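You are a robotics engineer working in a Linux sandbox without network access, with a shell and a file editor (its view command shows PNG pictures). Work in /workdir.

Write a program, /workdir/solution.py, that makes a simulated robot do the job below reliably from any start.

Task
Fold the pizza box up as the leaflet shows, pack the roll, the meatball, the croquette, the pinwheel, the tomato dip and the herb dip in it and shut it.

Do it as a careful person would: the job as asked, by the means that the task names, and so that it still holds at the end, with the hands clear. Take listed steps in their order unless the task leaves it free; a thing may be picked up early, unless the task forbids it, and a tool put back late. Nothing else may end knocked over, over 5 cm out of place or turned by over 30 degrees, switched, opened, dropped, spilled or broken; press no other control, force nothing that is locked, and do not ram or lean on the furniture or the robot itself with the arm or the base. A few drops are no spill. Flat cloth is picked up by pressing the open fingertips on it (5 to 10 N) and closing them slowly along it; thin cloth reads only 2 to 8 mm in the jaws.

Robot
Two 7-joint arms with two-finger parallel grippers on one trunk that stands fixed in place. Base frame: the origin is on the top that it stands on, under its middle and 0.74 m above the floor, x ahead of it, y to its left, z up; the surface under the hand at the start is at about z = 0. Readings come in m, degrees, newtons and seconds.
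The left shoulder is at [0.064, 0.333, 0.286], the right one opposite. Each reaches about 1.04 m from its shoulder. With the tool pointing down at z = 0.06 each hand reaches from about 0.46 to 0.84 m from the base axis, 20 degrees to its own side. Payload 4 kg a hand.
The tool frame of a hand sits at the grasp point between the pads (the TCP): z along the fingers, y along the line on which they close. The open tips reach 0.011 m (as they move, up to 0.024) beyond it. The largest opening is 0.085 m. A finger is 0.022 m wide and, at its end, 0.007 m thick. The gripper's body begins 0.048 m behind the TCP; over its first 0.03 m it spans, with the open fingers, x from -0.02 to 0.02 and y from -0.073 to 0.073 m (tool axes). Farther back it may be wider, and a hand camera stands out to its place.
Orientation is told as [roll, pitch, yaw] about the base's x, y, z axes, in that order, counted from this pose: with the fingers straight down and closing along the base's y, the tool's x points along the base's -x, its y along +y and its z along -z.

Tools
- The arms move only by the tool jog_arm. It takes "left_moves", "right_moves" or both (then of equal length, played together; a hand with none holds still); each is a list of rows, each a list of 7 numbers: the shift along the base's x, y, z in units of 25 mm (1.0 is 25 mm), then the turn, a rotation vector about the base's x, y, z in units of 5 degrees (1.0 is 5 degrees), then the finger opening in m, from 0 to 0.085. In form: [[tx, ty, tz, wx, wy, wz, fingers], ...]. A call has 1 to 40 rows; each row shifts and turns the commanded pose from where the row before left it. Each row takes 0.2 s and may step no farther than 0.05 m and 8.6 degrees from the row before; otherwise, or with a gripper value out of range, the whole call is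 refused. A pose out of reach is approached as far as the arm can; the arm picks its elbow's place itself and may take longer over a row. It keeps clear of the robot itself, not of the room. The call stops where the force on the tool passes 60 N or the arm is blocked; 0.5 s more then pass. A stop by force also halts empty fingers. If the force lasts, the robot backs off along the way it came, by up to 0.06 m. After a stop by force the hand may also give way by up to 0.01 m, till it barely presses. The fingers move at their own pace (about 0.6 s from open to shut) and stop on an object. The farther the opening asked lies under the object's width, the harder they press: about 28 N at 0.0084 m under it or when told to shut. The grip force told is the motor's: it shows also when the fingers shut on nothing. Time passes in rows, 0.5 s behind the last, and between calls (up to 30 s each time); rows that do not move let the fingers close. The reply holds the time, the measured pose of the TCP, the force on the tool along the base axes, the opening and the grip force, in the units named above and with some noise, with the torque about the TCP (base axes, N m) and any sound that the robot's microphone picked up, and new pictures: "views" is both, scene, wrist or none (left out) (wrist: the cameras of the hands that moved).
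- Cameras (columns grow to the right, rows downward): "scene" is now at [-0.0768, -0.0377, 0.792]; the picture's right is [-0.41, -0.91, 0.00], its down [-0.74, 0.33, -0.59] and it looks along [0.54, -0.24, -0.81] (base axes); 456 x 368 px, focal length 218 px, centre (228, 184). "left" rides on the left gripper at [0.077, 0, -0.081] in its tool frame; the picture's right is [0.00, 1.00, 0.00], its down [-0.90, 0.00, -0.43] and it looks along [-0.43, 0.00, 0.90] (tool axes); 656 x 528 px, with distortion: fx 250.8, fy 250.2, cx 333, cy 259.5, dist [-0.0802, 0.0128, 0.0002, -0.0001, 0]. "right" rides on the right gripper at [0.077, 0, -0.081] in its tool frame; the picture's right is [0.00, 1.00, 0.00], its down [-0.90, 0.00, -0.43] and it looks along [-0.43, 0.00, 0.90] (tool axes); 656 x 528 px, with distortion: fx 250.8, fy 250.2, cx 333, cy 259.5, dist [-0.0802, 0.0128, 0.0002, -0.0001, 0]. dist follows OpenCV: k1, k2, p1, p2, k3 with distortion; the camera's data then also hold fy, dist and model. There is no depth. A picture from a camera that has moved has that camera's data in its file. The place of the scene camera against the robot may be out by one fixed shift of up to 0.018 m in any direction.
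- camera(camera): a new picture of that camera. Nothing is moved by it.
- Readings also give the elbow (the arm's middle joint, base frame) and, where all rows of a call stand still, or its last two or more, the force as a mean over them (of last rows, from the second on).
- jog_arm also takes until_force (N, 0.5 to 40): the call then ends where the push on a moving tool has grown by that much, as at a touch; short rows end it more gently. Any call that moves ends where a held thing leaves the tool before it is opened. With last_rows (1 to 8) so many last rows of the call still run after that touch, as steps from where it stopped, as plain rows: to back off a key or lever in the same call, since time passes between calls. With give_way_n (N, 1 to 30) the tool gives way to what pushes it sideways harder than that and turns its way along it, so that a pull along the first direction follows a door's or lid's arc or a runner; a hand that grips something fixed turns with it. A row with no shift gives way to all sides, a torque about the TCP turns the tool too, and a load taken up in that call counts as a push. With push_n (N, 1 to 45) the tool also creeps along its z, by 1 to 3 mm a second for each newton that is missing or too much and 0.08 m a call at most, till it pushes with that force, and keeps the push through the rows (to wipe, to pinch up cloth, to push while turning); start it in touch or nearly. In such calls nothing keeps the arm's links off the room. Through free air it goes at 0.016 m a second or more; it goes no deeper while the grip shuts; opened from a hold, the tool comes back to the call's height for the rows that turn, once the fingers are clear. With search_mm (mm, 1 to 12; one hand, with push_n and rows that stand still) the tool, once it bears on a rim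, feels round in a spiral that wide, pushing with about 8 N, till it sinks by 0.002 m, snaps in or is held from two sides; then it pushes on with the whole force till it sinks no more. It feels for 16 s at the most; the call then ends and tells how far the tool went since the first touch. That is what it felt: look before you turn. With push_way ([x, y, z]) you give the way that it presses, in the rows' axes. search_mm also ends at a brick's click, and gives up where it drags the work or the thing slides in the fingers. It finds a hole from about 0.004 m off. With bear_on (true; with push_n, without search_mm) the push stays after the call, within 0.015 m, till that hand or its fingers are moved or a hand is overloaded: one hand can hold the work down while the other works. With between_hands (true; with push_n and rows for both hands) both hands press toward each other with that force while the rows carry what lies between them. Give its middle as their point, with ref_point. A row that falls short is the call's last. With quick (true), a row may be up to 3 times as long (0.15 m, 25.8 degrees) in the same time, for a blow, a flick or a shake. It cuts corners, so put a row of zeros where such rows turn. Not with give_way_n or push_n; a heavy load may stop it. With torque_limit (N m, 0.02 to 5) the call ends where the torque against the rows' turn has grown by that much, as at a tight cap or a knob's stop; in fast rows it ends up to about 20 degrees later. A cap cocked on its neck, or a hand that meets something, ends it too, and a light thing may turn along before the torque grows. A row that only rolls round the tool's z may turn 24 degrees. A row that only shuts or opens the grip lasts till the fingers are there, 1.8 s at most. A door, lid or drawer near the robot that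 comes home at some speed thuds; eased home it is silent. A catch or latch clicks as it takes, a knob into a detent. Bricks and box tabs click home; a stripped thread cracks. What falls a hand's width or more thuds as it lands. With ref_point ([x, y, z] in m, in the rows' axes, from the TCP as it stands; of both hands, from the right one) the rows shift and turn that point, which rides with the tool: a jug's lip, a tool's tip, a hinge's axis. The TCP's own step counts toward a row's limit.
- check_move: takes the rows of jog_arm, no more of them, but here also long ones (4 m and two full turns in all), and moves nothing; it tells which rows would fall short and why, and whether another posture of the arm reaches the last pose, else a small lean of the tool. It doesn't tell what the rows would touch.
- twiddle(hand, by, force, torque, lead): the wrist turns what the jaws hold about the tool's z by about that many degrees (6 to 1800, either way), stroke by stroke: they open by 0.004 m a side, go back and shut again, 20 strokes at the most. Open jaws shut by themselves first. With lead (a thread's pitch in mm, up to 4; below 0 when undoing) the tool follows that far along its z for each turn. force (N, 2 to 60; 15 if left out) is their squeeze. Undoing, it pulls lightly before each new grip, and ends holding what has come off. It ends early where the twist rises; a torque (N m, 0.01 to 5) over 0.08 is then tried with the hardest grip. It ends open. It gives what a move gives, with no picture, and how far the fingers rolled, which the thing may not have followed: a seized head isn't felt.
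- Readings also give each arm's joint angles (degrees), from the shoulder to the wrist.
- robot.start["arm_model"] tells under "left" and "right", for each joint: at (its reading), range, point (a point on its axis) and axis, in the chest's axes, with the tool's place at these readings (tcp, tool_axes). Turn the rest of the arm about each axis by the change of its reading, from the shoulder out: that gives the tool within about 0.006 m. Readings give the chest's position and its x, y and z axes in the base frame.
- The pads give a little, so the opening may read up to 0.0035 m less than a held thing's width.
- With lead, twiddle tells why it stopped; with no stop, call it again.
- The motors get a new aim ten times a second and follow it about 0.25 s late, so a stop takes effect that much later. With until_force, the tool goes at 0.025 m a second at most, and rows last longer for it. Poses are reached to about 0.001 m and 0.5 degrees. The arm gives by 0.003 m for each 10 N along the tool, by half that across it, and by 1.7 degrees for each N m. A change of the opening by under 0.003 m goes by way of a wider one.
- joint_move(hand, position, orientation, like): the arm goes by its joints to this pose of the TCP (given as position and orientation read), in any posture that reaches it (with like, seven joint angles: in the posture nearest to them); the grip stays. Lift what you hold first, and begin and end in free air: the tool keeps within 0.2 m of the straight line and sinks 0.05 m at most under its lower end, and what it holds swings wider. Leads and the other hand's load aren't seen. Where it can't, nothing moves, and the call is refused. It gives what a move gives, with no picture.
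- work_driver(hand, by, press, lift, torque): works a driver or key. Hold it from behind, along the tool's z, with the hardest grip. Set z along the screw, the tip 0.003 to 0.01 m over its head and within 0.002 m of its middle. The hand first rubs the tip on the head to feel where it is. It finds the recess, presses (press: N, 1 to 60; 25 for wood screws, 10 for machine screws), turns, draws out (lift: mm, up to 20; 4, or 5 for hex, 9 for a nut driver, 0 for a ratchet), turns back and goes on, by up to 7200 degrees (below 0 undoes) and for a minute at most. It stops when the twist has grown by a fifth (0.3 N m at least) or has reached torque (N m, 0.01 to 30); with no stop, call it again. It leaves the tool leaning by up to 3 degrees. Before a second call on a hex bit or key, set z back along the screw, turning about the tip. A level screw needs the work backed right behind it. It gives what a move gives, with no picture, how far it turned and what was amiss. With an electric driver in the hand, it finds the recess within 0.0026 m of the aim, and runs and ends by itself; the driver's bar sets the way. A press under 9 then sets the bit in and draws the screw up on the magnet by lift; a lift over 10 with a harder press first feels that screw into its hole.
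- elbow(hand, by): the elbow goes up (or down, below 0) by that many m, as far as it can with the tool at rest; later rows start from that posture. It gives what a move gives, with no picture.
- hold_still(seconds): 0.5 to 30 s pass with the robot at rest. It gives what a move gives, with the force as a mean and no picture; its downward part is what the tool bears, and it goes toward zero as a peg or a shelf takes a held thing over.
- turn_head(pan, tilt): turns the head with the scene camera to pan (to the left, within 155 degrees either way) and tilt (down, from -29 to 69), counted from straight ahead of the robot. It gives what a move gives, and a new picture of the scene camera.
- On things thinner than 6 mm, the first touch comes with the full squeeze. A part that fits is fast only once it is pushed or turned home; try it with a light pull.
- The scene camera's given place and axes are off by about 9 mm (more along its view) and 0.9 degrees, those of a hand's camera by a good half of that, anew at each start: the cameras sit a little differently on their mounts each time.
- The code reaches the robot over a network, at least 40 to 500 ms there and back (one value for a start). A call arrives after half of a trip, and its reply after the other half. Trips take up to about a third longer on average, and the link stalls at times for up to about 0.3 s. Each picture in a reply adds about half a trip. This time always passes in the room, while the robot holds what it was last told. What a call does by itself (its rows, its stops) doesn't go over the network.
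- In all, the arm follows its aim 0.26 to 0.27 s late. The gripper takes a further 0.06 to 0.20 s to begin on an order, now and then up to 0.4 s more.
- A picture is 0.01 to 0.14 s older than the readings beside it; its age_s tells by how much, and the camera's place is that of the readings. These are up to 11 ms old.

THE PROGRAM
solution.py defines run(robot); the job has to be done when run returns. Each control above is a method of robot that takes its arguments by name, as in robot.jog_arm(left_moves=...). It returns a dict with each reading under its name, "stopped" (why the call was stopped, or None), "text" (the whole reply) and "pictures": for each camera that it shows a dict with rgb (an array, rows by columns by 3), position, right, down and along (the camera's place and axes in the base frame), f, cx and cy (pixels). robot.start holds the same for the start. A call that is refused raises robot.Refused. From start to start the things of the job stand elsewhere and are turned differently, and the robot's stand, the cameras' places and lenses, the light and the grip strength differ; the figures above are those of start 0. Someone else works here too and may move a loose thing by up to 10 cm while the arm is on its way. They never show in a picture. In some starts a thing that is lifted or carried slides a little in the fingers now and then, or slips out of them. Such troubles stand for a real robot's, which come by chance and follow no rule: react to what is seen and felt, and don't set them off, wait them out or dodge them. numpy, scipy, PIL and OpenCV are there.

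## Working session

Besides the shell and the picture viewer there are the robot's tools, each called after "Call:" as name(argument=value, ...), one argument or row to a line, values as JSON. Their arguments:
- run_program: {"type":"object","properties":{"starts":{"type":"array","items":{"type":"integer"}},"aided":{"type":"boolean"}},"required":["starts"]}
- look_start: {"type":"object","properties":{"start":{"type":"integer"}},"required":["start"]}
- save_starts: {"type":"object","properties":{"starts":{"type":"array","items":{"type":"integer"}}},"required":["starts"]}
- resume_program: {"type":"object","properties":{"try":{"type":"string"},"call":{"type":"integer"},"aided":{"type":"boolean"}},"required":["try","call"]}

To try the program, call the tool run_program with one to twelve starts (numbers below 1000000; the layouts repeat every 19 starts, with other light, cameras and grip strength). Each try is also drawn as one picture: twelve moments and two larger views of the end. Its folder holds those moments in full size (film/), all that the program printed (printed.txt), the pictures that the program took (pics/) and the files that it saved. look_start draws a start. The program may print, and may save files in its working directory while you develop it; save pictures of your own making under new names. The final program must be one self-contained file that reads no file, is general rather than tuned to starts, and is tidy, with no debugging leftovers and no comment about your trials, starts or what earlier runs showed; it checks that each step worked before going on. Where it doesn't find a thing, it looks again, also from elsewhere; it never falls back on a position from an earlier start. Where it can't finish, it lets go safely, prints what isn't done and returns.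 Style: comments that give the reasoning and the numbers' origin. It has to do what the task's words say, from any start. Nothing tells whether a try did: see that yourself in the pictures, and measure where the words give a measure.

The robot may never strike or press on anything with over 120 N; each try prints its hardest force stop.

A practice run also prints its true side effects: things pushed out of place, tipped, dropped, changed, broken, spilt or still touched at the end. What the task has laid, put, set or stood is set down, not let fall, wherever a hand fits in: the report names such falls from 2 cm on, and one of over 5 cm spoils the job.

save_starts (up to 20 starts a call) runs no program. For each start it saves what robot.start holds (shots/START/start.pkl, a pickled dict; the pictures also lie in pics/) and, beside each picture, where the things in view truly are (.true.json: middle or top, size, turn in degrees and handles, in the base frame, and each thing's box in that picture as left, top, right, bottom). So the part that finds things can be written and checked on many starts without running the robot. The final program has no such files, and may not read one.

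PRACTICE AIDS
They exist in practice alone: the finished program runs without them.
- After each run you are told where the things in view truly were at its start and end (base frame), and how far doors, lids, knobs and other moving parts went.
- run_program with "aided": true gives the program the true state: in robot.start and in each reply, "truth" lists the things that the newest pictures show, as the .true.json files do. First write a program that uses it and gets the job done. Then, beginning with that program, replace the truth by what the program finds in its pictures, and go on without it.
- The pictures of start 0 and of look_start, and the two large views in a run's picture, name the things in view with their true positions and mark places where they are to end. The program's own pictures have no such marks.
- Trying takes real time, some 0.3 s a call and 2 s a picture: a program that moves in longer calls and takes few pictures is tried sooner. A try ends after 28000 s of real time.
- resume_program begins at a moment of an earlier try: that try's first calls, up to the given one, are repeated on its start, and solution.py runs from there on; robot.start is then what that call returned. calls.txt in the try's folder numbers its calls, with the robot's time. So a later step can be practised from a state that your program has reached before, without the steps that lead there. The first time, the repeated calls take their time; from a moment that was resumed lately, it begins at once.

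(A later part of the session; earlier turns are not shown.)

```bash
cd /workdir && cat src/j_job.py src/k_run.py dev/harness.py
```

```text
# ---------------------------------------------------------------- the job

class Job(Worker):
    def __init__(self, robot):
        super().__init__(robot)
        self.folding, self.closing = folding_steps(), closing_steps()
        self.slots = dict(SLOTS)
        self.done = []
        self.tries = 0

    def take_up(self, step):
        """Choose a hand, a route and the other hand's poses for a step."""
        arms, options = self.arms, []
        for _, choice in choices(arms, step, self.box, self.thing_balls()):
            if choice.margin <= 0:
                continue
            other, helps = OTHER[choice.hand], []
            start = self.box.pose(*choice.route.legs[0][0])
            merit = min(choice.margin, AMPLE) - np.abs(postures(choice.hand, start)[0] - arms.joints(choice.hand)).max() / 90
            for phase, margins in enumerate(choice.helps):
                poses = stack(self.placed([poses[0] for poses in step.helps[phase]]))
                # A hand that holds the box already had best stay, and the more upright it is the better it presses.
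                stays = self.bears_at(other, poses) & (margins > 6)
                merits = (np.minimum(margins, min(choice.margin, AMPLE)) + 15 * stays - 20 * (1 + poses.R[:, 2, 2])
                          - np.abs(postures(other, poses)[0] - arms.joints(other)).max(1) / 180 - 99 * (margins <= 0))
                merit += merits.max() - min(choice.margin, AMPLE)
                helps.append(step.helps[phase][np.argmax(merits)])
            options.append((merit, choice.hand, choice.route, helps))
        if not options:
            raise Failed("the arms cannot do this where the box stands")
        return max(options, key=lambda option: option[0])[1:]

    def bears_at(self, hand, poses):
        here = self.arms.measured(hand)
        return ((self.holder == hand) & (norm(poses.tip - here.tip) < 12)
                & (np.abs(poses.R - self.arms.told[hand].R).max((-1, -2)) < .1))

    def begin(self, step, force=42):
        """Have one hand hold the box down and the other hover where it starts to work."""
        hand, route, helps = self.take_up(step)
        other, spot = OTHER[hand], helps[0][0]
        if not self.bears_at(other, self.box.pose(*spot)):
            self.rise(hand)
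            self.bear_on(other, spot, force)
        self.approach(hand, self.box.pose(*route.legs[0][0]))
        if self.holder != other:
            # The holding hand had to let this one pass.
            self.holder = hand
            self.bear_on(other, spot, force)
        self.look()
        return hand, route, helps

    def finish(self, step, hand, **least):
        """Lift the hand and see that the creases rest at these angles at least."""
        self.rise(hand)
        folds = self.look(step.folds)
        for name, angle in least.items():
            if folds[name] < angle:
                raise Failed("the %s rests at only %.0f degrees" % (name, folds[name]))

    def prise(self, hand, route, length, push, least=45):
        """Lift a flat panel by friction on its 3 mm edge, by that angle at least, so that it stays off the table."""
        arms = self.arms
        for attempt in range(4):
            frame = self.box.child(route.crease.origin, route.crease.yaw)
            arms.move(hand, pusher(frame, route.camera, length + 7, -.7))
            bite, angle = .4 * push, 0
            while angle < 60:
                # The arm is stiffer upward than sideways, so it is told to bite less that way.
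                out, z = (length - bite) * cosd(angle) - .5 * bite * sind(angle), (length - .4 * bite) * sind(angle) - .7
                arms.trace(hand, [pusher(frame, route.camera, out, z)], rest=3)
                force = arms.force(hand) @ frame.R
                felt = np.hypot(force[0], force[2]) if angle else force[0]
                if bite > 28 or angle and felt < 2:
                    break
                angle += 7 if angle or felt > .87 * push else 0
                bite += np.clip(.6 * (push * (1 + .04 * attempt) - felt), -3, 4)
                frame = frame.child((0, .4 * force[1]))
            arms.trace(hand, [pusher(frame, route.camera, length + 9, max(z, 2))], pace=8, rest=0)
            if angle >= least or bite > 28:
                return
        raise Failed("the fingers slipped off the card's edge")

    def push_up(self, step, length):
        """Get under the step's panel and push it along its route."""
        hand, route, _ = self.begin(step)
        if self.box.folds[step.subject] < 14:
            # A crease yields at 0.19 N m, and with a friction of 0.55 a push of 15 N gives that with a margin.
            self.prise(hand, route, length, 15)
            self.look({step.subject: 22})
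        poses = self.placed(route.legs[0])
        self.arms.trace(hand, poses, pace=7, rest=1)
        return hand, poses

    def fold_side(self, step):
        arms = self.arms
        hand, poses = self.push_up(step, 39.5)
        low, depth = poses[-1].tip[2], 0
        while arms.measured(hand).tip[2] > low + 1 and arms.force(hand)[2] < 30 and depth < 16:
            depth += np.clip(arms.measured(hand).tip[2] - low, 1.5, 4)
            arms.trace(hand, [shifted(poses[-1], -depth * Z)], rest=3)
        arms.trace(hand, poses[-2:-7:-1], pace=9, rest=0)
        self.finish(step, hand, **{step.subject: 75})

    def loosen(self, step):
        hand, poses = self.push_up(step, 32)
        self.arms.trace(hand, [raised(poses[0], 20)], pace=9, rest=0)
        self.finish(step, hand, **{step.subject: 12})

    def fold_ear(self, step):
        hand, route, _ = self.begin(step)
        side = PANELS[step.subject].parent
        if self.box.folds[side] < 60:
            self.done = [name for name in self.done if side not in name]
            raise Failed("the %s has sunk" % side)
        stroke, back = map(self.placed, route.legs)
        self.arms.move(hand, stroke[0])
        self.arms.trace(hand, stroke, pace=9)
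        self.arms.trace(hand, back, pace=9, rest=0)
        self.finish(step, hand, **{step.subject: 68})

    def straighten(self, step):
        """Folding the ears pulls the sides open, and the front wall won't roll over unless they are upright."""
        hand, route, _ = self.begin(step)
        self.arms.move(hand, *self.placed(route.legs[0]))
        self.finish(step, hand, **{step.subject: 78})

    def raise_front(self, step):
        hand, route, _ = self.begin(step)
        if 2 * self.box.folds["front wall"] + self.box.folds["wall top"] + self.box.folds["inner wall"] < 16:
            # Under 8.5 N the fingers slip. Over 12.7 N the strip buckles at its last crease, which then takes
            # more than its share of the roll, so that the tabs end too high to lock.
            self.prise(hand, route, 63.5, 10.3, 60)
        self.approach(hand, self.box.pose(*route.legs[1][0]))
        self.look({"front wall": 7, "wall top": 6, "inner wall": 1})
        poses = self.placed(route.legs[1])
        self.arms.move(hand, poses[0])
        self.arms.trace(hand, poses + poses[:3:-1], pace=8)
        self.finish(step, hand, **{"front wall": 8})

    def lock_front(self, step):
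        arms = self.arms
        hand, route, _ = self.begin(step)

        def jaws(*points):
            return self.placed([hook(route.crease, route.camera, out, z, 0, w) for out, z, w in points])

        if self.box.folds["wall top"] + self.box.folds["inner wall"] < 120:
            roll = self.placed(route.legs[0])
            arms.move(hand, roll[0])
            arms.creep(hand, roll[1:])
        arms.move(hand, self.box.pose(*route.legs[1][0]), rest=2)
        self.look({"front wall": 47, "wall top": 56, "inner wall": 30})
        clicks = arms.clicks
        arms.creep(hand, self.placed(route.legs[1][1:]))
        # Both walls with an ear between them measure 9.5. While the tabs stick on the floor, the jaws rise a little.
        for z in np.arange(15, 30, 2.5):
            arms.creep(hand, jaws((-3, z, 0)))
            if arms.measured(hand).w < 11:
                break
        squeezed, z = arms.measured(hand).w < 11, arms.measured(hand).tip[2] - 7
        # They open while they push down, so that the tabs stay over their slots. A press from above clicks them home.
        arms.creep(hand, jaws((-3, z + 4, 0), (-3, z, 0), (-.5, z, 5), (1, z, 8.2), (11, z, 28)))
        arms.move(hand, *jaws((11, 62, 28), (-4, 62, 0)), rest=3)
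        if not squeezed:
            raise Failed("the inner wall did not come up against the front wall")
        self.press(hand, jaws((-4, 43, 0))[0], 18)
        self.finish(step, hand, **({} if arms.clicks >= clicks + 2 else {"front wall": 83}))
        self.fixed = FRONT_LOCKED

    def raise_back(self, step):
        arms = self.arms
        hand, route, _ = self.begin(step, 30)
        take, swing = map(self.placed, route.legs)
        arms.move(hand, *take)
        if arms.grip(hand, 0) < 1.5:
            raise Failed("the fingers missed the flap")
        arms.trace(hand, swing, pace=6)
        arms.grip(hand, 60)
        arms.move(hand, shifted(arms.told[hand], -45 * arms.told[hand].R[:, 2]))
        self.finish(step, hand, **{"back wall": 25})

    def fold_flap(self, step):
        arms = self.arms
        hand, route, _ = self.begin(step, 30)
        tip_over, squeeze = map(self.placed, route.legs)
        arms.move(hand, tip_over[1])
        arms.trace(hand, tip_over[2:] + squeeze, pace=6, rest=5)
        arms.grip(hand, 75)
        arms.move(hand, shifted(arms.told[hand], -60 * arms.told[hand].R[:, 2]))
        self.finish(step, hand, flap=80)

    def fold_wings(self, step):
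        hand, route, (other,) = self.take_up(step)
        legs = {hand: route.legs[0], OTHER[hand]: other}
        for hand in HANDS:
            self.rise(hand)
        for hand, leg in legs.items():
            self.approach(hand, self.box.pose(*leg[0]))
            self.holder = hand
        self.look()
        self.arms.trace_both({hand: self.placed(leg + leg[::-1]) for hand, leg in legs.items()}, pace=7)
        self.box = self.box.folded(step.folds)
        for hand in HANDS:
            self.rise(hand)
        self.look(step.folds, doubt=10)

    def packing(self, name, place=None):
        return packing_step(name, *self.slots[name], self.usable_grips(name, place))

    def pack(self, step):
        name = step.subject
        hand, route, _ = self.take_up(self.packing(name))
        self.rise(OTHER[hand])
        self.make_way(OTHER[hand], swept(hand, self.placed(route.legs[0])))
        self.pick_up(name, hand, route.grip)
        self.carry(self.box.pose(*route.legs[0][0]))
        self.look()
        self.set_down(self.box.pose(*route.legs[0][0]))
        self.packed.append(name)

    def tuck_wings(self, step):
        arms = self.arms
        hand, route, (_, squeeze) = self.begin(step, 16)
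        other, over = OTHER[hand], self.placed(route.legs[0])
        arms.move(hand, over[0])
        arms.trace(hand, over, pace=6)
        # The lid no longer pushes the box along, so the holding hand can go to the other wing.
        arms.move(other, shifted(arms.told[other], 18 * Z), shifted(arms.told[other], self.box.R @ vec(0, -45, 35)))
        self.box = self.box.folded({"back wall": 90, "lid": 40})
        beside = shifted(squeeze[0], np.sign(squeeze[0].tip) * X * 25)
        arms.travel(other, self.placed([beside]), HOVER, [self.box.balls()])
        self.look()
        arms.move(other, self.box.pose(*squeeze[0]))
        arms.trace_both({hand: self.placed(route.legs[1]), other: self.placed(squeeze)}, pace=6)
        self.rise(other)
        self.finish(step, hand, lid=55)

    def shut_lid(self, step):
        hand, route, _ = self.take_up(step)
        self.approach(hand, self.box.pose(*route.legs[0][0]))
        self.look()
        for pose in self.placed(route.legs[0]):
            self.arms.trace(hand, [pose], pace=6)
            if norm(self.arms.force(hand)) > 25:
                raise Failed("the lid is blocked")
        # From above, a lid that has sprung up a little looks shut. A shut one lies under the walls' tops.
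        self.arms.move(hand, raised(pose, HOVER), rest=15)
        sprung = self.lower(hand, raised(pose, 44), 3, 2)
        self.finish(step, hand, lid=76)
        if sprung:
            raise Failed("the lid does not stay shut")

    def clear_way(self, stations):
        """Set aside the dips that stand where the box or the hands will need to be."""
        card = np.vstack([box.at(place[:2], place[2]).points() for box, way, _ in stations for place in way[::-3]])
        taken = np.ones(COARSE.shape, bool)
        taken[tuple(np.round(COARSE.index(card)).astype(int).T)] = False
        # The fingers work up to 50 beside the card.
        away = ndimage.distance_transform_edt(taken, COARSE.cell) - 50
        last = stations[-1][0].folded({"back wall": 43, "lid": 10, "flap": 96})
        points, self.hover = COARSE.points().reshape(-1, 3), 90
        for name in [name for name in DIPS if name not in self.packed]:
            present = look_up(away, COARSE.index(self.things[name].origin[None]))[0]
            if present > 35:
                continue
            room = np.min([away.ravel(), self.room.space(points) - 10, self.room.inside(self.room.table, points) - 20]
                          + [norm(points - ball[:3]) - ball[3] - 10 for ball in self.thing_balls(name)]
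                          + [norm(points - foot[:3]) - foot[3] - 70 for foot in BODY[BODY[:, 2] == 0]], 0)
            merit = np.minimum(room, 45) - norm(points - self.things[name].origin) / 60
            for end in (self.things[name].origin, last.origin):
                # Where nothing tall stands on the way there and on to the box, the dip can be carried low.
                merit += .5 * np.minimum(self.room.clearance(np.linspace(points, end, 25) + 60 * Z).min(0), 35)
            sources = self.usable_grips(name)
            for index in [index for index in np.argsort(-merit)[::3] if room[index] > max(present, 22)]:
                place = Frame(points[index])
                able = [(hand, grip) for hand in HANDS for grip in sources[hand] if self.grasp(name, hand, grip, place)[1] > 12]
                if able and best_margin(self.arms, self.packing(name, place), last, None) > 8:
                    hand, grip = able[0]
                    goal = self.grasp(name, hand, grip, place)[0]
                    self.make_way(OTHER[hand], swept(hand, [goal]))
                    self.pick_up(name, hand, grip)
                    self.carry(goal)
                    self.set_down(goal)
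                    break

    def let_go(self):
        """Put back what is in the hand, let go of the card and draw the hands back."""
        arms = self.arms
        if arms.load and arms.measured(arms.load[0]).w > KINDS[arms.load[1]].width - 12:
            source = arms.load[2]
            self.carry(source)
            self.set_down(source)
        arms.load = None
        for hand in sorted(HANDS, key=lambda hand: hand == self.holder):
            if arms.measured(hand).w > arms.told[hand].w + 1.5:
                arms.grip(hand, min(arms.measured(hand).w + 20, OPEN))
            self.rise(hand)

    def recover(self):
        """After a mishap, let go and see how things stand."""
        arms, load = self.arms, self.arms.load
        if load:
            self.things[load[1]] = Frame(arms.told[load[0]].tip[:2])
        self.let_go()
        self.look(doubt=15)
        if not load:
            return
        hand, name, _ = load
        arms.grip(hand, OPEN)
        if not self.spot(name, hand):
            self.seek(name, self.things[name].origin)
        spot = self.box.local(self.things[name].origin)[:2]
        if self.fixed and all(np.abs(spot) < (85, 62)) and not any(self.usable_grips(name).values()):
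            # It has fallen into a corner of the box, and takes the slot that is nearest.
            owner = min(KINDS.keys() - self.packed, key=lambda other: norm(spot - self.slots[other][0]))
            self.slots[owner] = self.slots[name]
            self.packed.append(name)

    def remaining(self):
        packing = [self.packing(name) for name in KINDS if name not in self.packed]
        return [rest for rest in ([step for step in group if step.name not in self.done]
                                  for group in self.folding + [packing + self.closing]) if rest]

    def work(self):
        """Plan and do what remains; after a mishap let go, look and plan anew."""
        self.survey()
        for mishaps in itertools.count():
            try:
                if mishaps:
                    self.recover()
                stations = plan_stations(self.arms, self.remaining(), self.box, self.thing_balls(*DIPS))
                if len(stations) > 1 or stations[0][2][0].action != "pack":
                    self.clear_way(stations)
                for _, way, steps in stations:
                    self.move_box(way[-1])
                    for step in steps:
                        self.do(step)
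                return
            except Failed as failure:
                self.tries += 1
                if self.tries > 3 or mishaps > 12:
                    raise
                print("Trying again:", failure)

    def do(self, step):
        self.hover = step.hover
        getattr(self, step.action)(step)
        self.done.append(step.name)
        self.tries = 0


def run(robot):
    job = Job(robot)
    try:
        job.work()
    except (Failed, robot.Refused) as failure:
        print("Giving up:", failure)
        print("Not done:", "; ".join(job.undone()))
    try:
        job.let_go()
    except (Failed, robot.Refused) as failure:
        print("The hands could not be drawn back:", failure)
# ---- development harness
import pickle, sys, time, zlib
np.set_printoptions(precision=1,suppress=True,linewidth=200)
_log=open('log.txt','w'); _pics=open('views.pkl','wb')
def note(*a): print(*[round(float(x),1) if isinstance(x,(float,np.floating)) else x for x in a],file=_log,flush=True)
class Spy:
    def __init__(s,robot): s.r=robot; s.start=robot.start; s.Refused=robot.Refused; s.n=0; s.job=None; s.seen={}; s.recent=[]
    def __getattr__(s,name):
        def call(**kw):
            s.n+=1
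            try: r=getattr(s.r,name)(**kw)
            except s.Refused as e:
                note(f'#{s.n} REFUSED',name,e); raise
            if name in('jog_arm','joint_move'):
                j=s.job; j.arms.reply=r; f=sys._getframe(1)
                while f.f_locals.get('self') is j.arms: f=f.f_back
                B=j.box; t=f'#{s.n} {r["clock"]:.0f}s {f.f_code.co_name} '
                quiet=True
                for h in HANDS:
                    if h+'_moves' in kw or kw.get('hand')==h:
                        m=j.arms.measured(h); F=B.R.T@j.arms.force(h)
                        t+=f'{h[0]}{B.local(m.tip)} '+(f'w{m.w:.1f} F{F} ' if name=='jog_arm' else f'JM{np.round(j.arms.joints(h)).astype(int)}')
                        quiet&=norm(F)<2 or f.f_code.co_name=='press'
                ex=[l[:140] for l in r['text'].split('\n') if not l.startswith(('left_','right_','clock','chest','head','stops so')) and 'joints allow' not in l]
                note(('!' if ex else '.' if quiet else '-')+t,*ex)
            for c,p in (r.get('pictures') or {}).items():
                s.seen.update({t['name']:t for t in r.get('truth') or []}); s.recent.append(s.n)
                pickle.dump(dict(n=s.n,name=c,cam=dict(p,rgb=cv2.imencode('.jpg',p['rgb'][...,::-1],[1,96,cv2.IMWRITE_JPEG_SAMPLING_FACTOR,cv2.IMWRITE_JPEG_SAMPLING_FACTOR_444])[1]),truth=r.get('truth'),reply={k:v for k,v in s.job.arms.reply.items() if k not in('pictures','truth')}),_pics); _pics.flush()
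            return r
        return call
def true_box(seen):
    b=seen.get('pizza box')
    if not b: return None
    P=[(vec(0,-1.75),b['centre'])]+[(vec(*v),seen['pizza box '+n][k]) for n,k,v in (('inside','top',(0,0)),('left side','pivot',(-96.5,-1.75)),('right side','pivot',(96.5,-1.75)),('front wall','pivot',(0,-78.2)),('back wall','pivot',(0,74.7))) if 'pizza box '+n in seen]
    a=np.array([p[0] for p in P]);c=np.array([p[1][:2] for p in P])*1000
    ys=b['yaw']+np.linspace(-.5,.5,21); e=[np.var(c-a@turn(Z,y)[:2,:2].T,0).sum()+.1*(y-b['yaw'])**2 for y in ys]; y=ys[np.argmin(e)]
    return Box((c-a@turn(Z,y)[:2,:2].T).mean(0),y,{k[10:].replace('lid ',''):v['now'] for k,v in seen.items() if k.startswith('pizza box') and 'now' in v})
def _ab(n): return ''.join(x[0] for x in n.split()).upper()
_fit=fit_box; _fits=[]
def fit_box(*a,**k):
    r=_fit(*a,**k); _fits.append(r); return r
_look=Worker.look; _last={}
def look(self,expected=None,*a,**k):
    s=self.robot; s.seen={}; s.recent=[]; _fits.clear(); before=self.box
    try: return _look(self,expected,*a,**k)
    finally:
        b=self.box; T=true_box(s.seen)
        pickle.dump(dict(look=s.n,views=list(s.recent),before=(before.origin,before.yaw,before.folds),expected=expected,fixed=self.fixed,args=(a,k),mounts={c:vars(m) for c,m in self.mounts.items()},after=(b.origin,b.yaw,b.folds)),_pics); _pics.flush()
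        t=f'L#{s.n} ({b.origin[0]:.0f},{b.origin[1]:.0f},{b.yaw:.1f}) met'+'/'.join(f'{f[1]*100:.0f}' for f in _fits)
        if T: t+=f' err{T.local(b.origin)[:2]} {wrap(b.yaw-T.yaw):.1f}'
        for n in CREASES:
            tr=T.folds[n] if T and any(q[10:].replace('lid ','')==n for q in s.seen) else None
            if abs(b.folds[n]-_last.get(n,0))>5 or n in (expected or {}) or (tr is not None and abs(tr-b.folds[n])>7): _last[n]=b.folds[n]; t+=f' {_ab(n)}={b.folds[n]:.0f}'+('' if tr is None else f'({tr:.0f})')
        note(t)
Worker.look=look
def _tn(self,r):
    S=self.robot.seen
    note(f'T#{self.robot.n}',*[f"{n[:3]}({f.origin[0]:.0f},{f.origin[1]:.0f})"+(f"e{norm((f.origin-np.array(S[n]['centre'])*1000)[:2]):.1f}"+(f"y{(f.yaw-S[n]['yaw']+90)%180-90:.0f}" if n=='croquette' else '')+(f" tilt{S[n]['tilt']} z{S[n]['centre'][2]}" if S[n].get('tilt',0)>8 else '') if n in S else '') for n,f in r.items()])
_find=Worker.find; _spot=Worker.spot
def find(self,*a):
    r=_find(self,*a); _tn(self,r); return r
def spot(self,name,*a,**k):
    self.robot.seen={}; r=_spot(self,name,*a,**k); _tn(self,{name:self.things[name]})
    if not r: note('FAILED spot',name)
    return r
Worker.find=find; Worker.spot=spot
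_plan=plan_stations
def plan_stations(*a):
    t=time.process_time(); st=_plan(*a)
    note(f'PLAN {time.process_time()-t:.0f}s',' | '.join(f"({b.origin[0]:.0f},{b.origin[1]:.0f},{b.yaw:.0f}) {len(ss)}" for b,w,ss in st)); return st
_trace=Arms.trace
def trace(self,hand,poses,*a,**k):
    if sys._getframe(1).f_code.co_name not in DETAIL: return _trace(self,hand,poses,*a,**k)
    for p in poses:
        _trace(self,hand,[p],*a,**k); s=self.robot; s.seen={}
        for c in HANDS: s.camera(camera=c)
        F={k[10:].replace('lid ',''):v['now'] for k,v in s.seen.items() if k.startswith('pizza box') and 'now' in v}
        note('  ',*[f'{_ab(n)}={v:.0f}' for n,v in F.items() if abs(v-_last.get('t'+n,0))>1.5]); _last.update({'t'+n:v for n,v in F.items() if abs(v-_last.get('t'+n,0))>1.5})
Arms.trace=trace
_hist={}
def mark(j,name):
    note(f'== {name} at call {j.robot.n}')
    P=lambda f:(f.origin,f.yaw)
    if 'room' not in _hist: _hist['room']=(j.room.table,j.room.free.clip(-99,99).astype(np.int8),j.room.heights.astype(np.int16))
    _hist[j.robot.n]=dict(n=j.robot.n,box=(*P(j.box),j.box.folds),things={k:P(f) for k,f in j.things.items()},mounts={c:dict(vars(m)) for c,m in j.mounts.items()},told={h:tuple(p) for h,p in j.arms.told.items()},plain=dict(packed=list(j.packed),fixed=j.fixed,done=list(j.done),holder=j.holder,hover=j.hover))
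    pickle.dump(_hist,open('hist.pkl','wb'))
def _wrap(name,label):
    f=getattr(Job,name)
    def g(self,*a):
        n=self.robot.n
        try: r=f(self,*a)
        except Failed as e: note(f'FAILED #{self.robot.n}',label(*a),':',e); raise
        if self.robot.n>n: mark(self,label(*a))
        if STOP and STOP in label(*a): raise SystemError('stop')
        return r
    setattr(Job,name,g)
def _restore(j):
    d,room=pickle.loads(zlib.decompress(RESUME)); j.robot.n=d['n']; j.box=Box(*d['box']); j.things={k:Frame(*f) for k,f in d['things'].items()}
    for c,m in d['mounts'].items(): vars(j.mounts.setdefault(c,Mount(c))).update(m)
    j.arms.told={h:Pose(*p) for h,p in d['told'].items()}; vars(j).update(d['plain'])
    j.room.table=room[0]; j.room.free=room[1].astype(float); j.room.heights=room[2]; j.room.set_heights(room[2])
if RESUME: Job.survey=_restore
_wrap('do',lambda s:s.name); _wrap('survey',lambda:'survey'); _wrap('clear_way',lambda s:'cleared'); _wrap('move_box',lambda g:'moved')
def run(robot):
    import traceback, resource
    spy=Spy(robot); j=spy.job=Job(spy)
    try: j.work(); note('DONE')
    except Exception as e: note('EXC',repr(e),[f'{f.name}:{f.lineno}' for f in traceback.extract_tb(e.__traceback__)][1:])
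    note('END',f'{j.arms.reply["clock"]:.0f}s cpu {time.process_time():.0f} mem {resource.getrusage(0).ru_maxrss//1024}')
```

```bash
cd /workdir && cat src/d_sight.py; ./lg -s 060; cat ed.py t18.py
```

```text
# ---------------------------------------------------------------- seeing the box

RIGID = dict.fromkeys(CREASES, .05)
# The near edge of the shut fingertips, (8.5, 0, 24.2) in the tool's axes, in the axes of the hand's camera.
FINGERTIPS = vec(0, 16.6, 124)


def brownness(rgb):
    """About 0 on grey and 0.3 to 0.6 on card, in light and shade alike."""
    return (rgb[..., 0] - rgb[..., 2]) / (rgb[..., 0] + rgb[..., 2] + 12)


def hue(rgb):
    """0 is red, 60 yellow and 120 green; card has about 37."""
    red, green, blue = np.moveaxis(rgb, -1, 0)
    return np.degrees(np.arctan2(np.sqrt(3) * (green - blue), 2 * red - green - blue))


def cardness(rgb):
    return np.clip((brownness(rgb) - .12) / .1, 0, 1) * (np.abs(hue(rgb) - 37) < 18)


class Grid:
    """Square cells on the table; the first index runs along x, the second along y."""

    def __init__(self, low, high, cell):
        self.low, self.cell = vec(*low[:2]), cell
        self.axes = [np.arange(a, b, cell, dtype=np.float32) for a, b in zip(low[:2], high[:2])]
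        self.shape = tuple(map(len, self.axes))

    def points(self, z=0.0):
        return np.stack(np.broadcast_arrays(self.axes[0][:, None], self.axes[1], np.float32(z)), -1)

    def index(self, points):
        return (np.asarray(points)[..., :2] - self.low) / self.cell

    def paint(self, polygons):
        mask = np.zeros(self.shape, np.uint8)
        for polygon in polygons:
            cv2.fillPoly(mask, [np.round(self.index(polygon)[:, ::-1]).astype(np.int32)], 1)
        return mask


class Mount:
    """How far a camera sits from where it is said to be: a shift and a turn in its own axes, with their covariance."""

    def __init__(self, name):
        self.error = np.zeros(6)
        self.covariance = np.diag(vec(12, 12, 18, .9, .9, .9) if name == "scene" else vec(3.5, 3.5, 9, .5, .5, .5)) ** 2
        # What is left of the error after calibration.
        self.play = np.diag(np.repeat((1.5, .2) if name == "scene" else (.3, .1), 3)) ** 2


class View:
    """A picture with its camera."""

    def __init__(self, picture, mount, robot_balls):
        self.mount, self.robot_balls = mount, robot_balls
        self.given_place = np.array(picture["position"]) * 1000
        self.given_axes = np.array([picture[axis] for axis in ("right", "down", "along")], float).T
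        self.focal = vec(picture["f"], picture.get("fy") or picture["f"])
        self.centre = vec(picture["cx"], picture["cy"])
        self.dist = np.zeros(5) if picture.get("dist") is None else np.array(picture["dist"], float)
        self.rgb = cv2.GaussianBlur(np.ascontiguousarray(picture["rgb"], np.uint8), (0, 0), .7)

        # Table, walls and floor are grey, so the palest pixels tell the colour cast.
        coarse = self.rgb[::4, ::4].astype(float)
        lit = coarse[(coarse.min(-1) > 45) & (coarse.max(-1) < 250)]
        pale = lit[lit.min(-1) > .68 * lit.max(-1)]
        self.gain = np.median(pale[:, 1:2] / pale, 0).astype(np.float32) if len(pale) > 200 else np.ones(3, np.float32)
        self.mask_robot()

    def mask_robot(self):
        """Note for every fourth pixel whether the robot itself is out of the way."""
        shape = self.rgb[::4, ::4].shape[:2]
        pixels = np.indices(shape)[::-1].reshape(2, -1).T * 4.0
        flat = cv2.undistortPoints(((pixels - self.centre) / self.focal)[:, None], np.eye(3), self.dist)[:, 0]
        self.rays = unit(np.c_[flat, np.ones(len(flat))])
        rays = self.rays @ self.axes.T
        clear = np.ones(len(rays), bool)
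        for offset, radius in zip(self.robot_balls[:, :3] - self.place, self.robot_balls[:, 3]):
            if norm(offset) > radius + 25:
                clear &= rays @ offset < np.sqrt(offset @ offset - radius ** 2)
        self.clear = clear.reshape(shape).astype(np.float32)

    @property
    def place(self):
        return self.given_place + self.given_axes @ self.mount.error[:3]

    @property
    def axes(self):
        return self.given_axes @ turn(self.mount.error[3:])

    def pixels(self, points):
        local = (points - self.place) @ self.axes
        x, y = np.moveaxis(np.clip(local[..., :2] / np.maximum(local[..., 2:], 1e-3), -4, 4), -1, 0)
        k1, k2, p1, p2, k3 = self.dist
        r2 = x * x + y * y
        scale = np.where(r2 < 6, 1 + r2 * (k1 + r2 * (k2 + r2 * k3)), 1)
        return np.stack([x * scale + 2 * p1 * x * y + p2 * (r2 + 2 * x * x),
                         y * scale + 2 * p2 * x * y + p1 * (r2 + 2 * y * y)], -1) * self.focal + self.centre

    def colours(self, pixels):
        """Colours without the cast at an array (rows, columns, 2) of pixels, and which of them are in clear view."""
        pixels = pixels.astype(np.float32)
        rgb = cv2.remap(self.rgb, pixels, None, cv2.INTER_LINEAR) * self.gain
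        return rgb, cv2.remap(self.clear, pixels / 4, None, cv2.INTER_LINEAR) > .99

    def misfit(self, box):
        """For every fourth pixel in clear view, how far it fails to show card just where the model has it."""
        clear = self.clear.ravel() > 0
        rays, seen = self.rays[clear] @ self.axes.T, cardness(self.rgb[::4, ::4] * self.gain).ravel()[clear]
        return np.where(np.isfinite(box.first_hit(self.place, rays)), 1 - seen, seen * ~box.mirrored(self.place, rays))

    def shadow(self, points):
        """Where the lines of sight through these points meet the table."""
        rays = points - self.place
        return self.place + rays * self.place[2] / np.maximum(-rays[..., 2:], 1)


def sight_fingertips(views):
    """Correct a hand camera's mount by where its pictures show the shut fingertips.

    Things far away cannot tell a shift of the camera from a turn, but together with this near mark they can.
    """
    view, mount = views[0], views[0].mount
    column, row = (view.centre + view.focal * FINGERTIPS[:2] / FINGERTIPS[2]).astype(int) - (75, 45)
    # The background changes from view to view, and the fingers stay.
    shade = np.median([np.log(v.rgb[row:row + 125, column:column + 150].mean(-1) + 20) for v in views], 0)
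    # Their picture: grey pads 23 px wide with a dark seam, and 12 px lower the black fingers, 57 px wide.
    shape = np.ones((45, 71), np.float32)
    shape[10:, 24:47] = .4
    shape[22:, 7:24] = shape[22:, 47:64] = shape[10:, 34:37] = 0
    x, y = np.add(cv2.minMaxLoc(cv2.matchTemplate(shade.astype(np.float32), shape, cv2.TM_CCOEFF_NORMED))[3], (35, 10))
    seam = ndimage.gaussian_filter1d(shade[y + 3:y + 14].mean(0), 1.2, order=2)[x - 4:x + 5]
    fall = -np.gradient(shade[:, x - 5:x + 6].mean(1))[y - 4:y + 5]
    finer = [np.average(np.arange(-4, 5), weights=np.maximum(f - .6 * f.max(), 1e-9)) for f in (seam, fall)]
    seen = (vec(column + x, row + y) + finer - view.centre) / view.focal
    across = np.c_[np.eye(2), -seen]
    slopes = np.c_[across, np.radians(np.cross(FINGERTIPS, across))]
    gain = mount.covariance @ slopes.T @ np.linalg.inv(slopes @ mount.covariance @ slopes.T + np.eye(2) * .1 ** 2)
    mount.error = mount.error + gain @ (across @ FINGERTIPS - slopes @ mount.error)
    mount.covariance = mount.covariance - gain @ slopes @ mount.covariance


def contour(box, view):
    """The points of the box's rims that show as edges in a view.

    Returns them, the directions across the edges, whether there is no card behind them, and how far each
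    moves across its edge with the box's x, y and yaw, with each fold and with the camera's six errors.
    """
    R, shift = box.placements()
    middle = dot(R[RIM_PANEL], RIM[:, None]) + shift[RIM_PANEL]
    outward, face = dot(R[RIM_PANEL], RIM_NORMAL[:, None]), R[RIM_PANEL, :, 2]
    sight = middle - view.place
    # Of a rim's two corners, the one between a face in view and a face turned away is the edge.
    face = face * -np.sign(dot(outward, sight) * dot(face, sight))[:, None]
    points = middle + CARD / 2 * face
    across = unit(np.cross(np.cross(outward, face), sight))
    across *= np.sign(dot(across, outward + face))[:, None]

    # How far behind each point the line of sight just beside it first meets card.
    near, far = [points + beside * across - view.place for beside in (1.5, 5)]
    mirrored = box.mirrored(view.place, near) | box.mirrored(view.place, far)
    near, far = [(box.first_hit(view.place, rays) - 1) * norm(rays) for rays in (near, far)]
    keep = ((near > 8) & (far > 0) & (np.isinf(near) == np.isinf(far)) & view.colours(view.pixels(points)[None])[1][0]
            & ~(mirrored & (points[:, 2] < 6)))
    points, across, panel = points[keep], across[keep], RIM_PANEL[keep]
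    hinges = dot(R[1:], np.array([(*PANELS[name].hinge, CARD / 2) for name in CREASES])[:, None]) + shift[1:]
    bearings = np.array([PANELS[name].outward for name in CREASES])
    axes = dot(R[1:], np.c_[sind(bearings), -cosd(bearings), 0 * bearings][:, None])
    slopes = np.c_[across[:, :2], np.radians(np.cross(points - box.origin, across)[:, 2]),
                   np.radians(dot(np.cross(points[:, None] - hinges, across[:, None]), axes)) * MOVED_BY[panel],
                   -across @ view.axes, -np.radians(np.cross(points - view.place, across) @ view.axes)]
    return points, across, (np.isinf(far) & ~mirrored)[keep], slopes


def edge_offsets(view, points, across, outline, doubt):
    """How far across from each point the picture shows an edge, how plain it is (0 to 1) and a pixel's size there."""
    at = view.pixels(points)
    per_mm = view.pixels(points + across) - at
    pixel = 1 / norm(per_mm)
    reach = 2.5 * doubt + 3 * pixel
    shares = np.linspace(-1, 1, 41)
    half = np.maximum(1.2 * pixel, reach / 30)
    (inner, inner_clear), (outer, outer_clear), (beyond, _) = [
        view.colours(at[:, None] + (reach[:, None] * shares + side * half[:, None])[..., None] * per_mm[:, None])
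        for side in (-1, 1, 3)]
    contrast = norm(inner - outer) / (norm(inner).mean(1, keepdims=True) + 30)
    # On the outline card gives way to grey; where card lies over card only the brightness changes.
    greying = np.clip((brownness(inner) - brownness(outer)) / .12, 0, 1) * (1 - .8 * cardness(beyond))
    strength = (contrast * np.where(outline[:, None], greying, 1) * np.clip(brownness(inner) / .15, 0, 1)
                * inner_clear * outer_clear)
    best = np.argmax(strength * np.exp(-1.5 * shares ** 2), 1)
    rows = np.arange(len(points))
    peak = strength[rows, best]
    weights = np.maximum(strength - .6 * peak[:, None], 0) * (np.abs(shares - shares[best, None]) * reach[:, None]
                                                             < 2 * half[:, None])
    return (weights @ shares) / (weights.sum(1) + 1e-9) * reach, np.clip((peak - .04) / .08, 0, 1), pixel


def fit_box(box, views, doubt, fold_doubts, calibrate=False):
    """Move and fold the model until its edges lie on those in the pictures.

    The doubts say how far the place and each fold may be out. With `calibrate` the cameras keep their
    corrections. Returns the box and the share of its outline that was met.
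    """
    mounts = list(dict.fromkeys(view.mount for view in views))
    prior = np.hstack([box.origin[:2], box.yaw, [box.folds[name] for name in CREASES]] + [m.error for m in mounts])
    covariance = block_diag(np.diag(vec(doubt, doubt, doubt / 2.5, *(fold_doubts[name] for name in CREASES))) ** 2,
                            *(mount.covariance if calibrate else mount.play for mount in mounts))
    known, state, count = np.linalg.inv(covariance), prior.copy(), 3 + len(CREASES)
    parts = {mount: slice(count + 6 * k, count + 6 * k + 6) for k, mount in enumerate(mounts)}
    for narrowing in (1, 1, .6, .35, .2, .1, .05, .05):
        measured = []
        for view in views:
            points, across, outline, slopes = contour(box, view)
            if not len(points):
                continue
            rows = np.c_[slopes[:, :count], np.zeros((len(points), 6 * len(mounts)))]
            rows[:, parts[view.mount]] = slopes[:, count:]
            wide = np.sqrt(dot(rows @ covariance, rows)) * narrowing
            offsets, plain, pixel = edge_offsets(view, points, across, outline, wide)
            noise = np.hypot(.5, .5 * pixel)
            # Neighbouring points share their errors, so each counts as a fraction of a measurement.
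            measured.append((rows, offsets, plain * np.where(outline, .25, .08) / noise ** 2, 1.5 * noise + .5 * wide,
                             outline))
        if not measured:
            raise Failed("no camera sees the box")
        rows, offsets, weights, scales, outline = map(np.concatenate, zip(*measured))
        step = np.zeros(len(state))
        for _ in range(6):
            trust = weights / (1 + ((offsets - rows @ step) / scales) ** 2) ** 1.5
            information = rows.T @ (rows * trust[:, None]) + known
            step = np.linalg.solve(information, rows.T @ (trust * offsets) + known @ (prior - state))
        state += step
        box = Box(state[:2], state[2], dict(zip(CREASES, state[3:count])))
        for mount, part in parts.items():
            mount.error = state[part].copy()
    for mount, part in parts.items():
        if calibrate:
            mount.covariance = np.linalg.inv(information)[part, part]
        else:
            mount.error = prior[part]
    met = (np.abs(offsets - rows @ step) < 2 * scales) & (weights > 0) & outline
    return box, met.sum() / (outline.sum() + 5)


def search_box(box, views):
    """The box, folded as it is, wherever it stands: its outline is slid and turned over the brown in the pictures."""
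    table, patch = Grid((-350, -900), (900, 900), 8), Grid((-400, -400), (401, 401), 8)
    browns, found = [], []
    for view in views:
        rgb, clear = view.colours(view.pixels(table.points()))
        browns.append(((2 * cardness(rgb) - 1) * clear).astype(np.float32))
    for yaw in range(0, 360, 5):
        score = 0
        outlines = Box(box.origin, yaw, box.folds).outlines()
        for view, brown in zip(views, browns):
            shape = patch.paint([view.shadow(outline) - box.origin for outline in outlines])
            score = score + cv2.filter2D(brown, -1, shape.astype(np.float32), borderType=cv2.BORDER_CONSTANT)
        found.append((score.max(), Box(table.points().reshape(-1, 3)[np.argmax(score)], yaw, box.folds)))
    # The outline is nearly the same end for end, so the edges decide among the best of each quarter turn.
    guesses = []
    for _, guess in sorted(found, key=lambda entry: -entry[0]):
        if all(abs(wrap(guess.yaw - other.yaw)) > 70 for other in guesses):
            guesses.append(guess)
    return max((fit_box(guess, views, 10, RIGID) for guess in guesses), key=lambda fit: fit[1])[0]



def recognise(before, expected, fixed, views, doubt):
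    """The box in new pictures, given how it was, the folds that should have changed since and those that can't."""
    before = before.folded(fixed)
    guess = before.folded({**expected, **fixed})
    loose = {name: 15 if name in expected else .6 * doubt for name in CREASES if guess.folds[name] and name not in fixed}
    box, met = fit_box(guess, views, 2.5, {**RIGID, **loose})
    # The box may have moved farther, or the card may not have folded. Wrong edges can pass for right ones,
    # so another fit has to explain plainly more of the pictures' area.
    halfway = guess.folded({name: (guess.folds[name] + before.folds[name]) / 2 for name in CREASES})
    for start in [guess] + [halfway, before] * bool(expected) + ([search_box(guess, views)] if met < .7 else []):
        other, other_met = fit_box(start, views, doubt + 5, {**RIGID, **loose})
        gain = np.concatenate([view.misfit(box) - view.misfit(other) for view in views])
        if gain.sum() > 20 + .4 * np.abs(gain).sum() - 500 * (other_met - met):
            box, met = other, other_met
    return Box(box.origin, box.yaw, {**fixed, **{name: box.folds[name] for name in loose}})

## 060_start10: 30 marks; == press the lid shut at call 820
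DONE
END 1540s cpu 112 mem 359
## 060_start12: 13 marks; == cleared at call 452
FAILED #54 moved : a move was stopped: stopped in row 11 (left hand): the force on the tool passed its limit at 60 N (the readings are from after the stop); the commanded pose is now the measured one
FAILED #185 fold up the left side : the left side rests at only 27 degrees
FAILED #254 fold in the left back ear : the left side has sunk
FAILED #368 straighten the left side : the left side rests at only 59 degrees
FAILED #390 straighten the left side : the left side rests at only 54 degrees
FAILED #431 straighten the left side : the left side rests at only 51 degrees
FAILED #471 straighten the left side : the left side rests at only 50 degrees
EXC Failed('the left side rests at only 50 degrees') ['work:2107', 'g:2215', 'do:2117', 'straighten:1895', 'finish:1828']
END 939s cpu 212 mem 368
## 060_start13: 31 marks; == press the lid shut at call 789
DONE
END 1654s cpu 120 mem 355
## 060_start15: 1 marks; == survey at call 30
EXC Failed('there is no place where the arms can pack the tomato dip') ['work:2101', 'plan_stations:2193', 'plan_stations:1421']
END 125s cpu 155 mem 324
## 060_start16: 32 marks; == press the lid shut at call 876
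FAILED #778 tuck in the wings : a move was stopped: stopped in row 10 (left hand): the arm was blocked (forearm on something outside); the commanded pose is now the measured one
FAILED #802 tuck in the wings : a move was stopped: stopped in row 9 (left hand): the arm was blocked (forearm on something outside); the commanded pose is now the measured one
DONE
END 1675s cpu 146 mem 363
## 060_start3: 31 marks; == press the lid shut at call 765
DONE
END 1463s cpu 119 mem 367
## 060_start6: 30 marks; == press the lid shut at call 777
DONE
END 1709s cpu 105 mem 354
## 060_start9: 30 marks; == press the lid shut at call 855
FAILED #581 fold the flap : a move was stopped: stopped in row 31 (left hand): the force on the tool passed its limit at 60 N (the readings are from after the stop); the commanded pose is now the meas
FAILED #656 pack the tomato dip : the tomato dip is not between the fingers
FAILED spot tomato dip
DONE
END 1807s cpu 123 mem 358
def sub(f,a,b,n=1):
    p='/workdir/'+(f if '/' in f else [x for x in __import__('glob').glob('src/'+f+'_*.py')][0]); s=open(p).read()
    assert s.count(a)==n,(f,s.count(a),a[:60]); open(p,'w').write(s.replace(a,b))
def between(f,a,b,new):
    p='/workdir/'+(f if '/' in f else [x for x in __import__('glob').glob('src/'+f+'_*.py')][0]); s=open(p).read()
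    assert s.count(a)==1,(f,s.count(a),a[:60]); i=s.index(a); j=s.index(b,i+1) if b else len(s); open(p,'w').write(s[:i]+new+s[j:])
# maps of runs with true things
exec(open('vo.py').read())
ims=[]
for run in sys.argv[1:]:
    d='runs/'+run.replace('_','_start'); h=pickle.load(open(d+'/hist.pkl','rb')); table,free,H=h['room']
    f=open(d+'/views.pkl','rb'); T={}
    while True:
        try: p=pickle.load(f)
        except EOFError: break
        if p.get('n',99)>40: break
        for t in p.get('truth') or []: T[t['name'],tuple(t.get('centre',()))]=t
    im=cv2.resize(cv2.applyColorMap((H*255./290).astype(np.uint8),cv2.COLORMAP_VIRIDIS),None,fx=5,fy=5,interpolation=0)
    px=lambda P:np.round((COARSE.index(P)[...,::-1]+.5)*5).astype(np.int32)
    for t in T.values():
        if 'size' in t and 'centre' in t and 'now' not in t:
            cv2.polylines(im,[px(Frame(np.array(t['centre'])*1000,t.get('yaw',0)).point(np.array([(1,1,0),(1,-1,0),(-1,-1,0),(-1,1,0)])*t['size']*500))],True,(0,0,255),1)
    for k,e in h.items():
        if k!='room':
            for o in Box(*e['box']).outlines(): cv2.polylines(im,[px(o)],True,(200,200,200),1)
            for n,(o,y) in e['things'].items(): cv2.circle(im,tuple(map(int,px(o))),10,(0,200,255),1)
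    cv2.rectangle(im,*[tuple(map(int,q)) for q in px(table)],(255,255,0),1)
    im=np.ascontiguousarray(im[::-1,::-1]); cv2.putText(im,run,(5,20),0,.7,(255,255,255),2); ims.append(im)
ims+=[ims[0]*0]*(len(ims)%2)
cv2.imwrite('pics/t.png',cv2.resize(np.vstack([np.hstack(ims[k:k+2]) for k in range(0,len(ims),2)]),None,fx=.8,fy=.8,interpolation=cv2.INTER_AREA))
```

```bash
cd /workdir && ./lc 060_12 28 190 | cut -c1-140
```

```text
T#30 rol(144,631)e2.3 mea(202,674)e1.4 cro(97,696)e2.4y0 pin(157,739)e4.2 her(164,191)e2.6 tom(67,162)e2.9
T#30 rol(144,631)e2.4 mea(202,674)e1.4 cro(97,696)e2.3y-0 pin(157,739)e4.3
== survey at call 30
PLAN 24s (219,423,-86) 0 | (339,383,-86) 3 | (379,303,-170) 10 | (459,183,28) 11
T#33 her(163,191)e1.6
!#42 lower l[-366.9 47.7 16.3] w48.3 F[0.3 0.4 -0.1] stopped in row 9 (left hand): the force on the tool changed by as much as was asked; 
== cleared at call 44
L#50 (218,423,-85.7) met95/94 err[-0.8 -0.] 0.1
!#54 drag l[37.5 76.2 6.4] w60.0 F[-1. 0.7 2.7] stopped in row 11 (left hand): the force on the tool passed its limit at 60 N (the readings 
FAILED #54 moved : a move was stopped: stopped in row 11 (left hand): the force on the tool passed its limit at 60 N (the readings are from 
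-#55 rise l[37.5 76.2 6.3] w60.0 F[-0.2 0.9 3.6] 
L#59 (265,397,-85.7) met12/95/59/19/18/52/95 err[-1.1 1.2] -0.4
PLAN 32s (265,397,-86) 0 | (325,377,-86) 1 | (385,257,40) 10 | (425,157,16) 4 | (425,157,64) 9
L#63 (264,397,-85.5) met90/92 err[-0.9 0.7] -0.2
-#67 drag l[34.3 110. 2.9] w63.6 F[-2.2 -4.2 11.6] 
-#68 rise l[10.4 51.7 4.4] w61.4 F[0.2 0.1 3.7] 
!#69 rise l[9.5 51.3 8.7] w59.0 F[0.3 -0. 1.1] stopped in row 3 (left hand): the held thing left the tool; 
L#73 (338,367,-84.9) met90/92 err[-1. 0.1] -0.2
L#77 (338,367,-84.8) met93/93 err[-0.9 0.7] -0.1
-#81 drag l[-11.7 19.8 5.4] w62.3 F[7.1 3.8 20.] 
-#82 rise l[-1. 32. 6.2] w59.5 F[-1.2 0. 5.2] 
!#83 rise l[-1.5 31.2 10.] w58.9 F[-0.6 -0.6 0.5] stopped in row 3 (left hand): the held thing left the tool; 
L#87 (329,377,-85.2) met93/94 err[-1.2 0.4] -0.2
== moved at call 87
L#94 (329,377,-85.1) met93/94 err[-0.6 0.6] -0.1
L#103 (329,376,-85.7) met67/79/51/51/48/79/79 err[0.2 0.4] -0.5
-#104 prise r[153.1 -0.8 -0.] F[1.1 -0.7 2.7] 
-#105 prise r[147. 0.3 -0.] F[10.7 -0.9 6.1] 
-#106 prise r[146.8 0.4 -0.1] F[12.8 -2.6 6.8] 
-#107 prise r[146.7 0.5 -0.1] F[14.6 -1.4 7.9] 
-#108 prise r[146.8 0.3 -0.2] F[13.7 1.7 1.7] 
-#109 prise r[146. 0.3 1.3] F[15.3 0.3 -0.4] 
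-#110 prise r[145.1 0.6 5.5] F[16.7 -0.4 -1.2] 
-#111 prise r[144. 0.5 9.3] F[14.5 0. -1.3] 
-#112 prise r[142.1 0.7 15.1] F[15.9 -0.7 1.3] 
-#113 prise r[138.6 0.9 21.2] F[18.6 -1. 5.] 
-#114 prise r[134.5 1.2 26.8] F[14.1 -0.2 6.7] 
-#115 prise r[128.9 1.1 32.3] F[12.2 -1.3 7.6] 
L#119 (331,379,-85.3) met69/70/49/29/15/66/67/66/66 err[-0.4 2.1] -0.3 RS=25(24)
-#120 push_up r[84.2 1.6 19.6] F[13.7 -2.8 10.9] 
-#121 fold_side r[82.1 1.5 16.9] F[12.4 -3.8 10.6] 
-#122 fold_side r[80. 1.6 12.8] F[9. -3.3 10.1] 
L#127 (334,367,-84.9) met75/76/76/76 err[12.2 4.3] 0.1 RS=82(85) RFE=-32(-33) RBE=-32(-33)
== fold up the right side at call 127
-#128 rise l[-42.8 -4.7 9.1] F[1.4 0.5 2.] 
L#137 (330,378,-85.0) met91/90 err[0.8 1.3] -0.2
L#146 (386,256,40.0) met85/85 err[0.8 -0.4] 0.1
== moved at call 146
L#153 (385,256,39.9) met85/82 err[0.5 -0.] -0.0
L#161 (375,247,39.7) met68/73/40/19/12/71/71 err[-12.8 -0.5] -0.2
-#163 prise r[-141.9 -0.4 -0.1] F[-1.8 1. 2.5] 
-#164 prise r[-137.4 -0.3 -0.1] F[-1.7 0.6 2.] 
-#165 prise r[-134.5 -0.1 -0.2] F[-3.2 -0.6 4.2] 
-#166 prise r[-134.5 -0.1 -0.3] F[-9.2 -0.8 7.1] 
-#167 prise r[-134.4 -0.1 -0.4] F[-14.6 -0.1 8.6] 
-#168 prise r[-134.3 0.1 -0.2] F[-13.8 -0.9 3.5] 
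-#169 prise r[-134.1 0. 1.3] F[-14.6 1. -1.] 
-#170 prise r[-133.1 0.2 4.8] F[-16.4 -0.4 -1.2] 
-#171 prise r[-132. 0.2 7.5] F[-18.2 -0.8 -2.] 
-#172 prise r[-131.1 0.2 11.6] F[-16.2 0.7 -1.7] 
-#173 prise r[-129.5 0.4 15.] F[-17.7 -0.5 1.6] 
-#174 prise r[-126.2 0.2 20.9] F[-16.7 -0.9 4.1] 
-#175 prise r[-123.3 0.4 25.1] F[-13.5 0.6 5.1] 
L#179 (374,249,39.6) met62/63/16/28/18/62/61/61/61 err[-15.5 1.5] -0.2 LS=15(16)
L#185 (377,248,39.7) met65/51/34/13/12/70/69/69/70 err[-13.6 -1.2] -0.2 LS=27(16) LFE=4(0) LBE=-5(1)
FAILED #185 fold up the left side : the left side rests at only 27 degrees
-#186 rise l[42.9 1.3 8.8] F[-0.6 0.6 3.7] 
L#190 (376,248,39.5) met69/62/38/17/16/68/68 err[-14. -0.5] -0.3 LS=8(16) LBE=2(1) RS=69(85) RFE=-25(-33) RBE=-46(-33)
PLAN 20s (376,248,40) 4 | (356,228,10) 6 | (436,248,40) 13
```

```bash
cd /workdir && python3 t18.py 060_12 060_15 060_16 060_9
```

```text
(no output)
```

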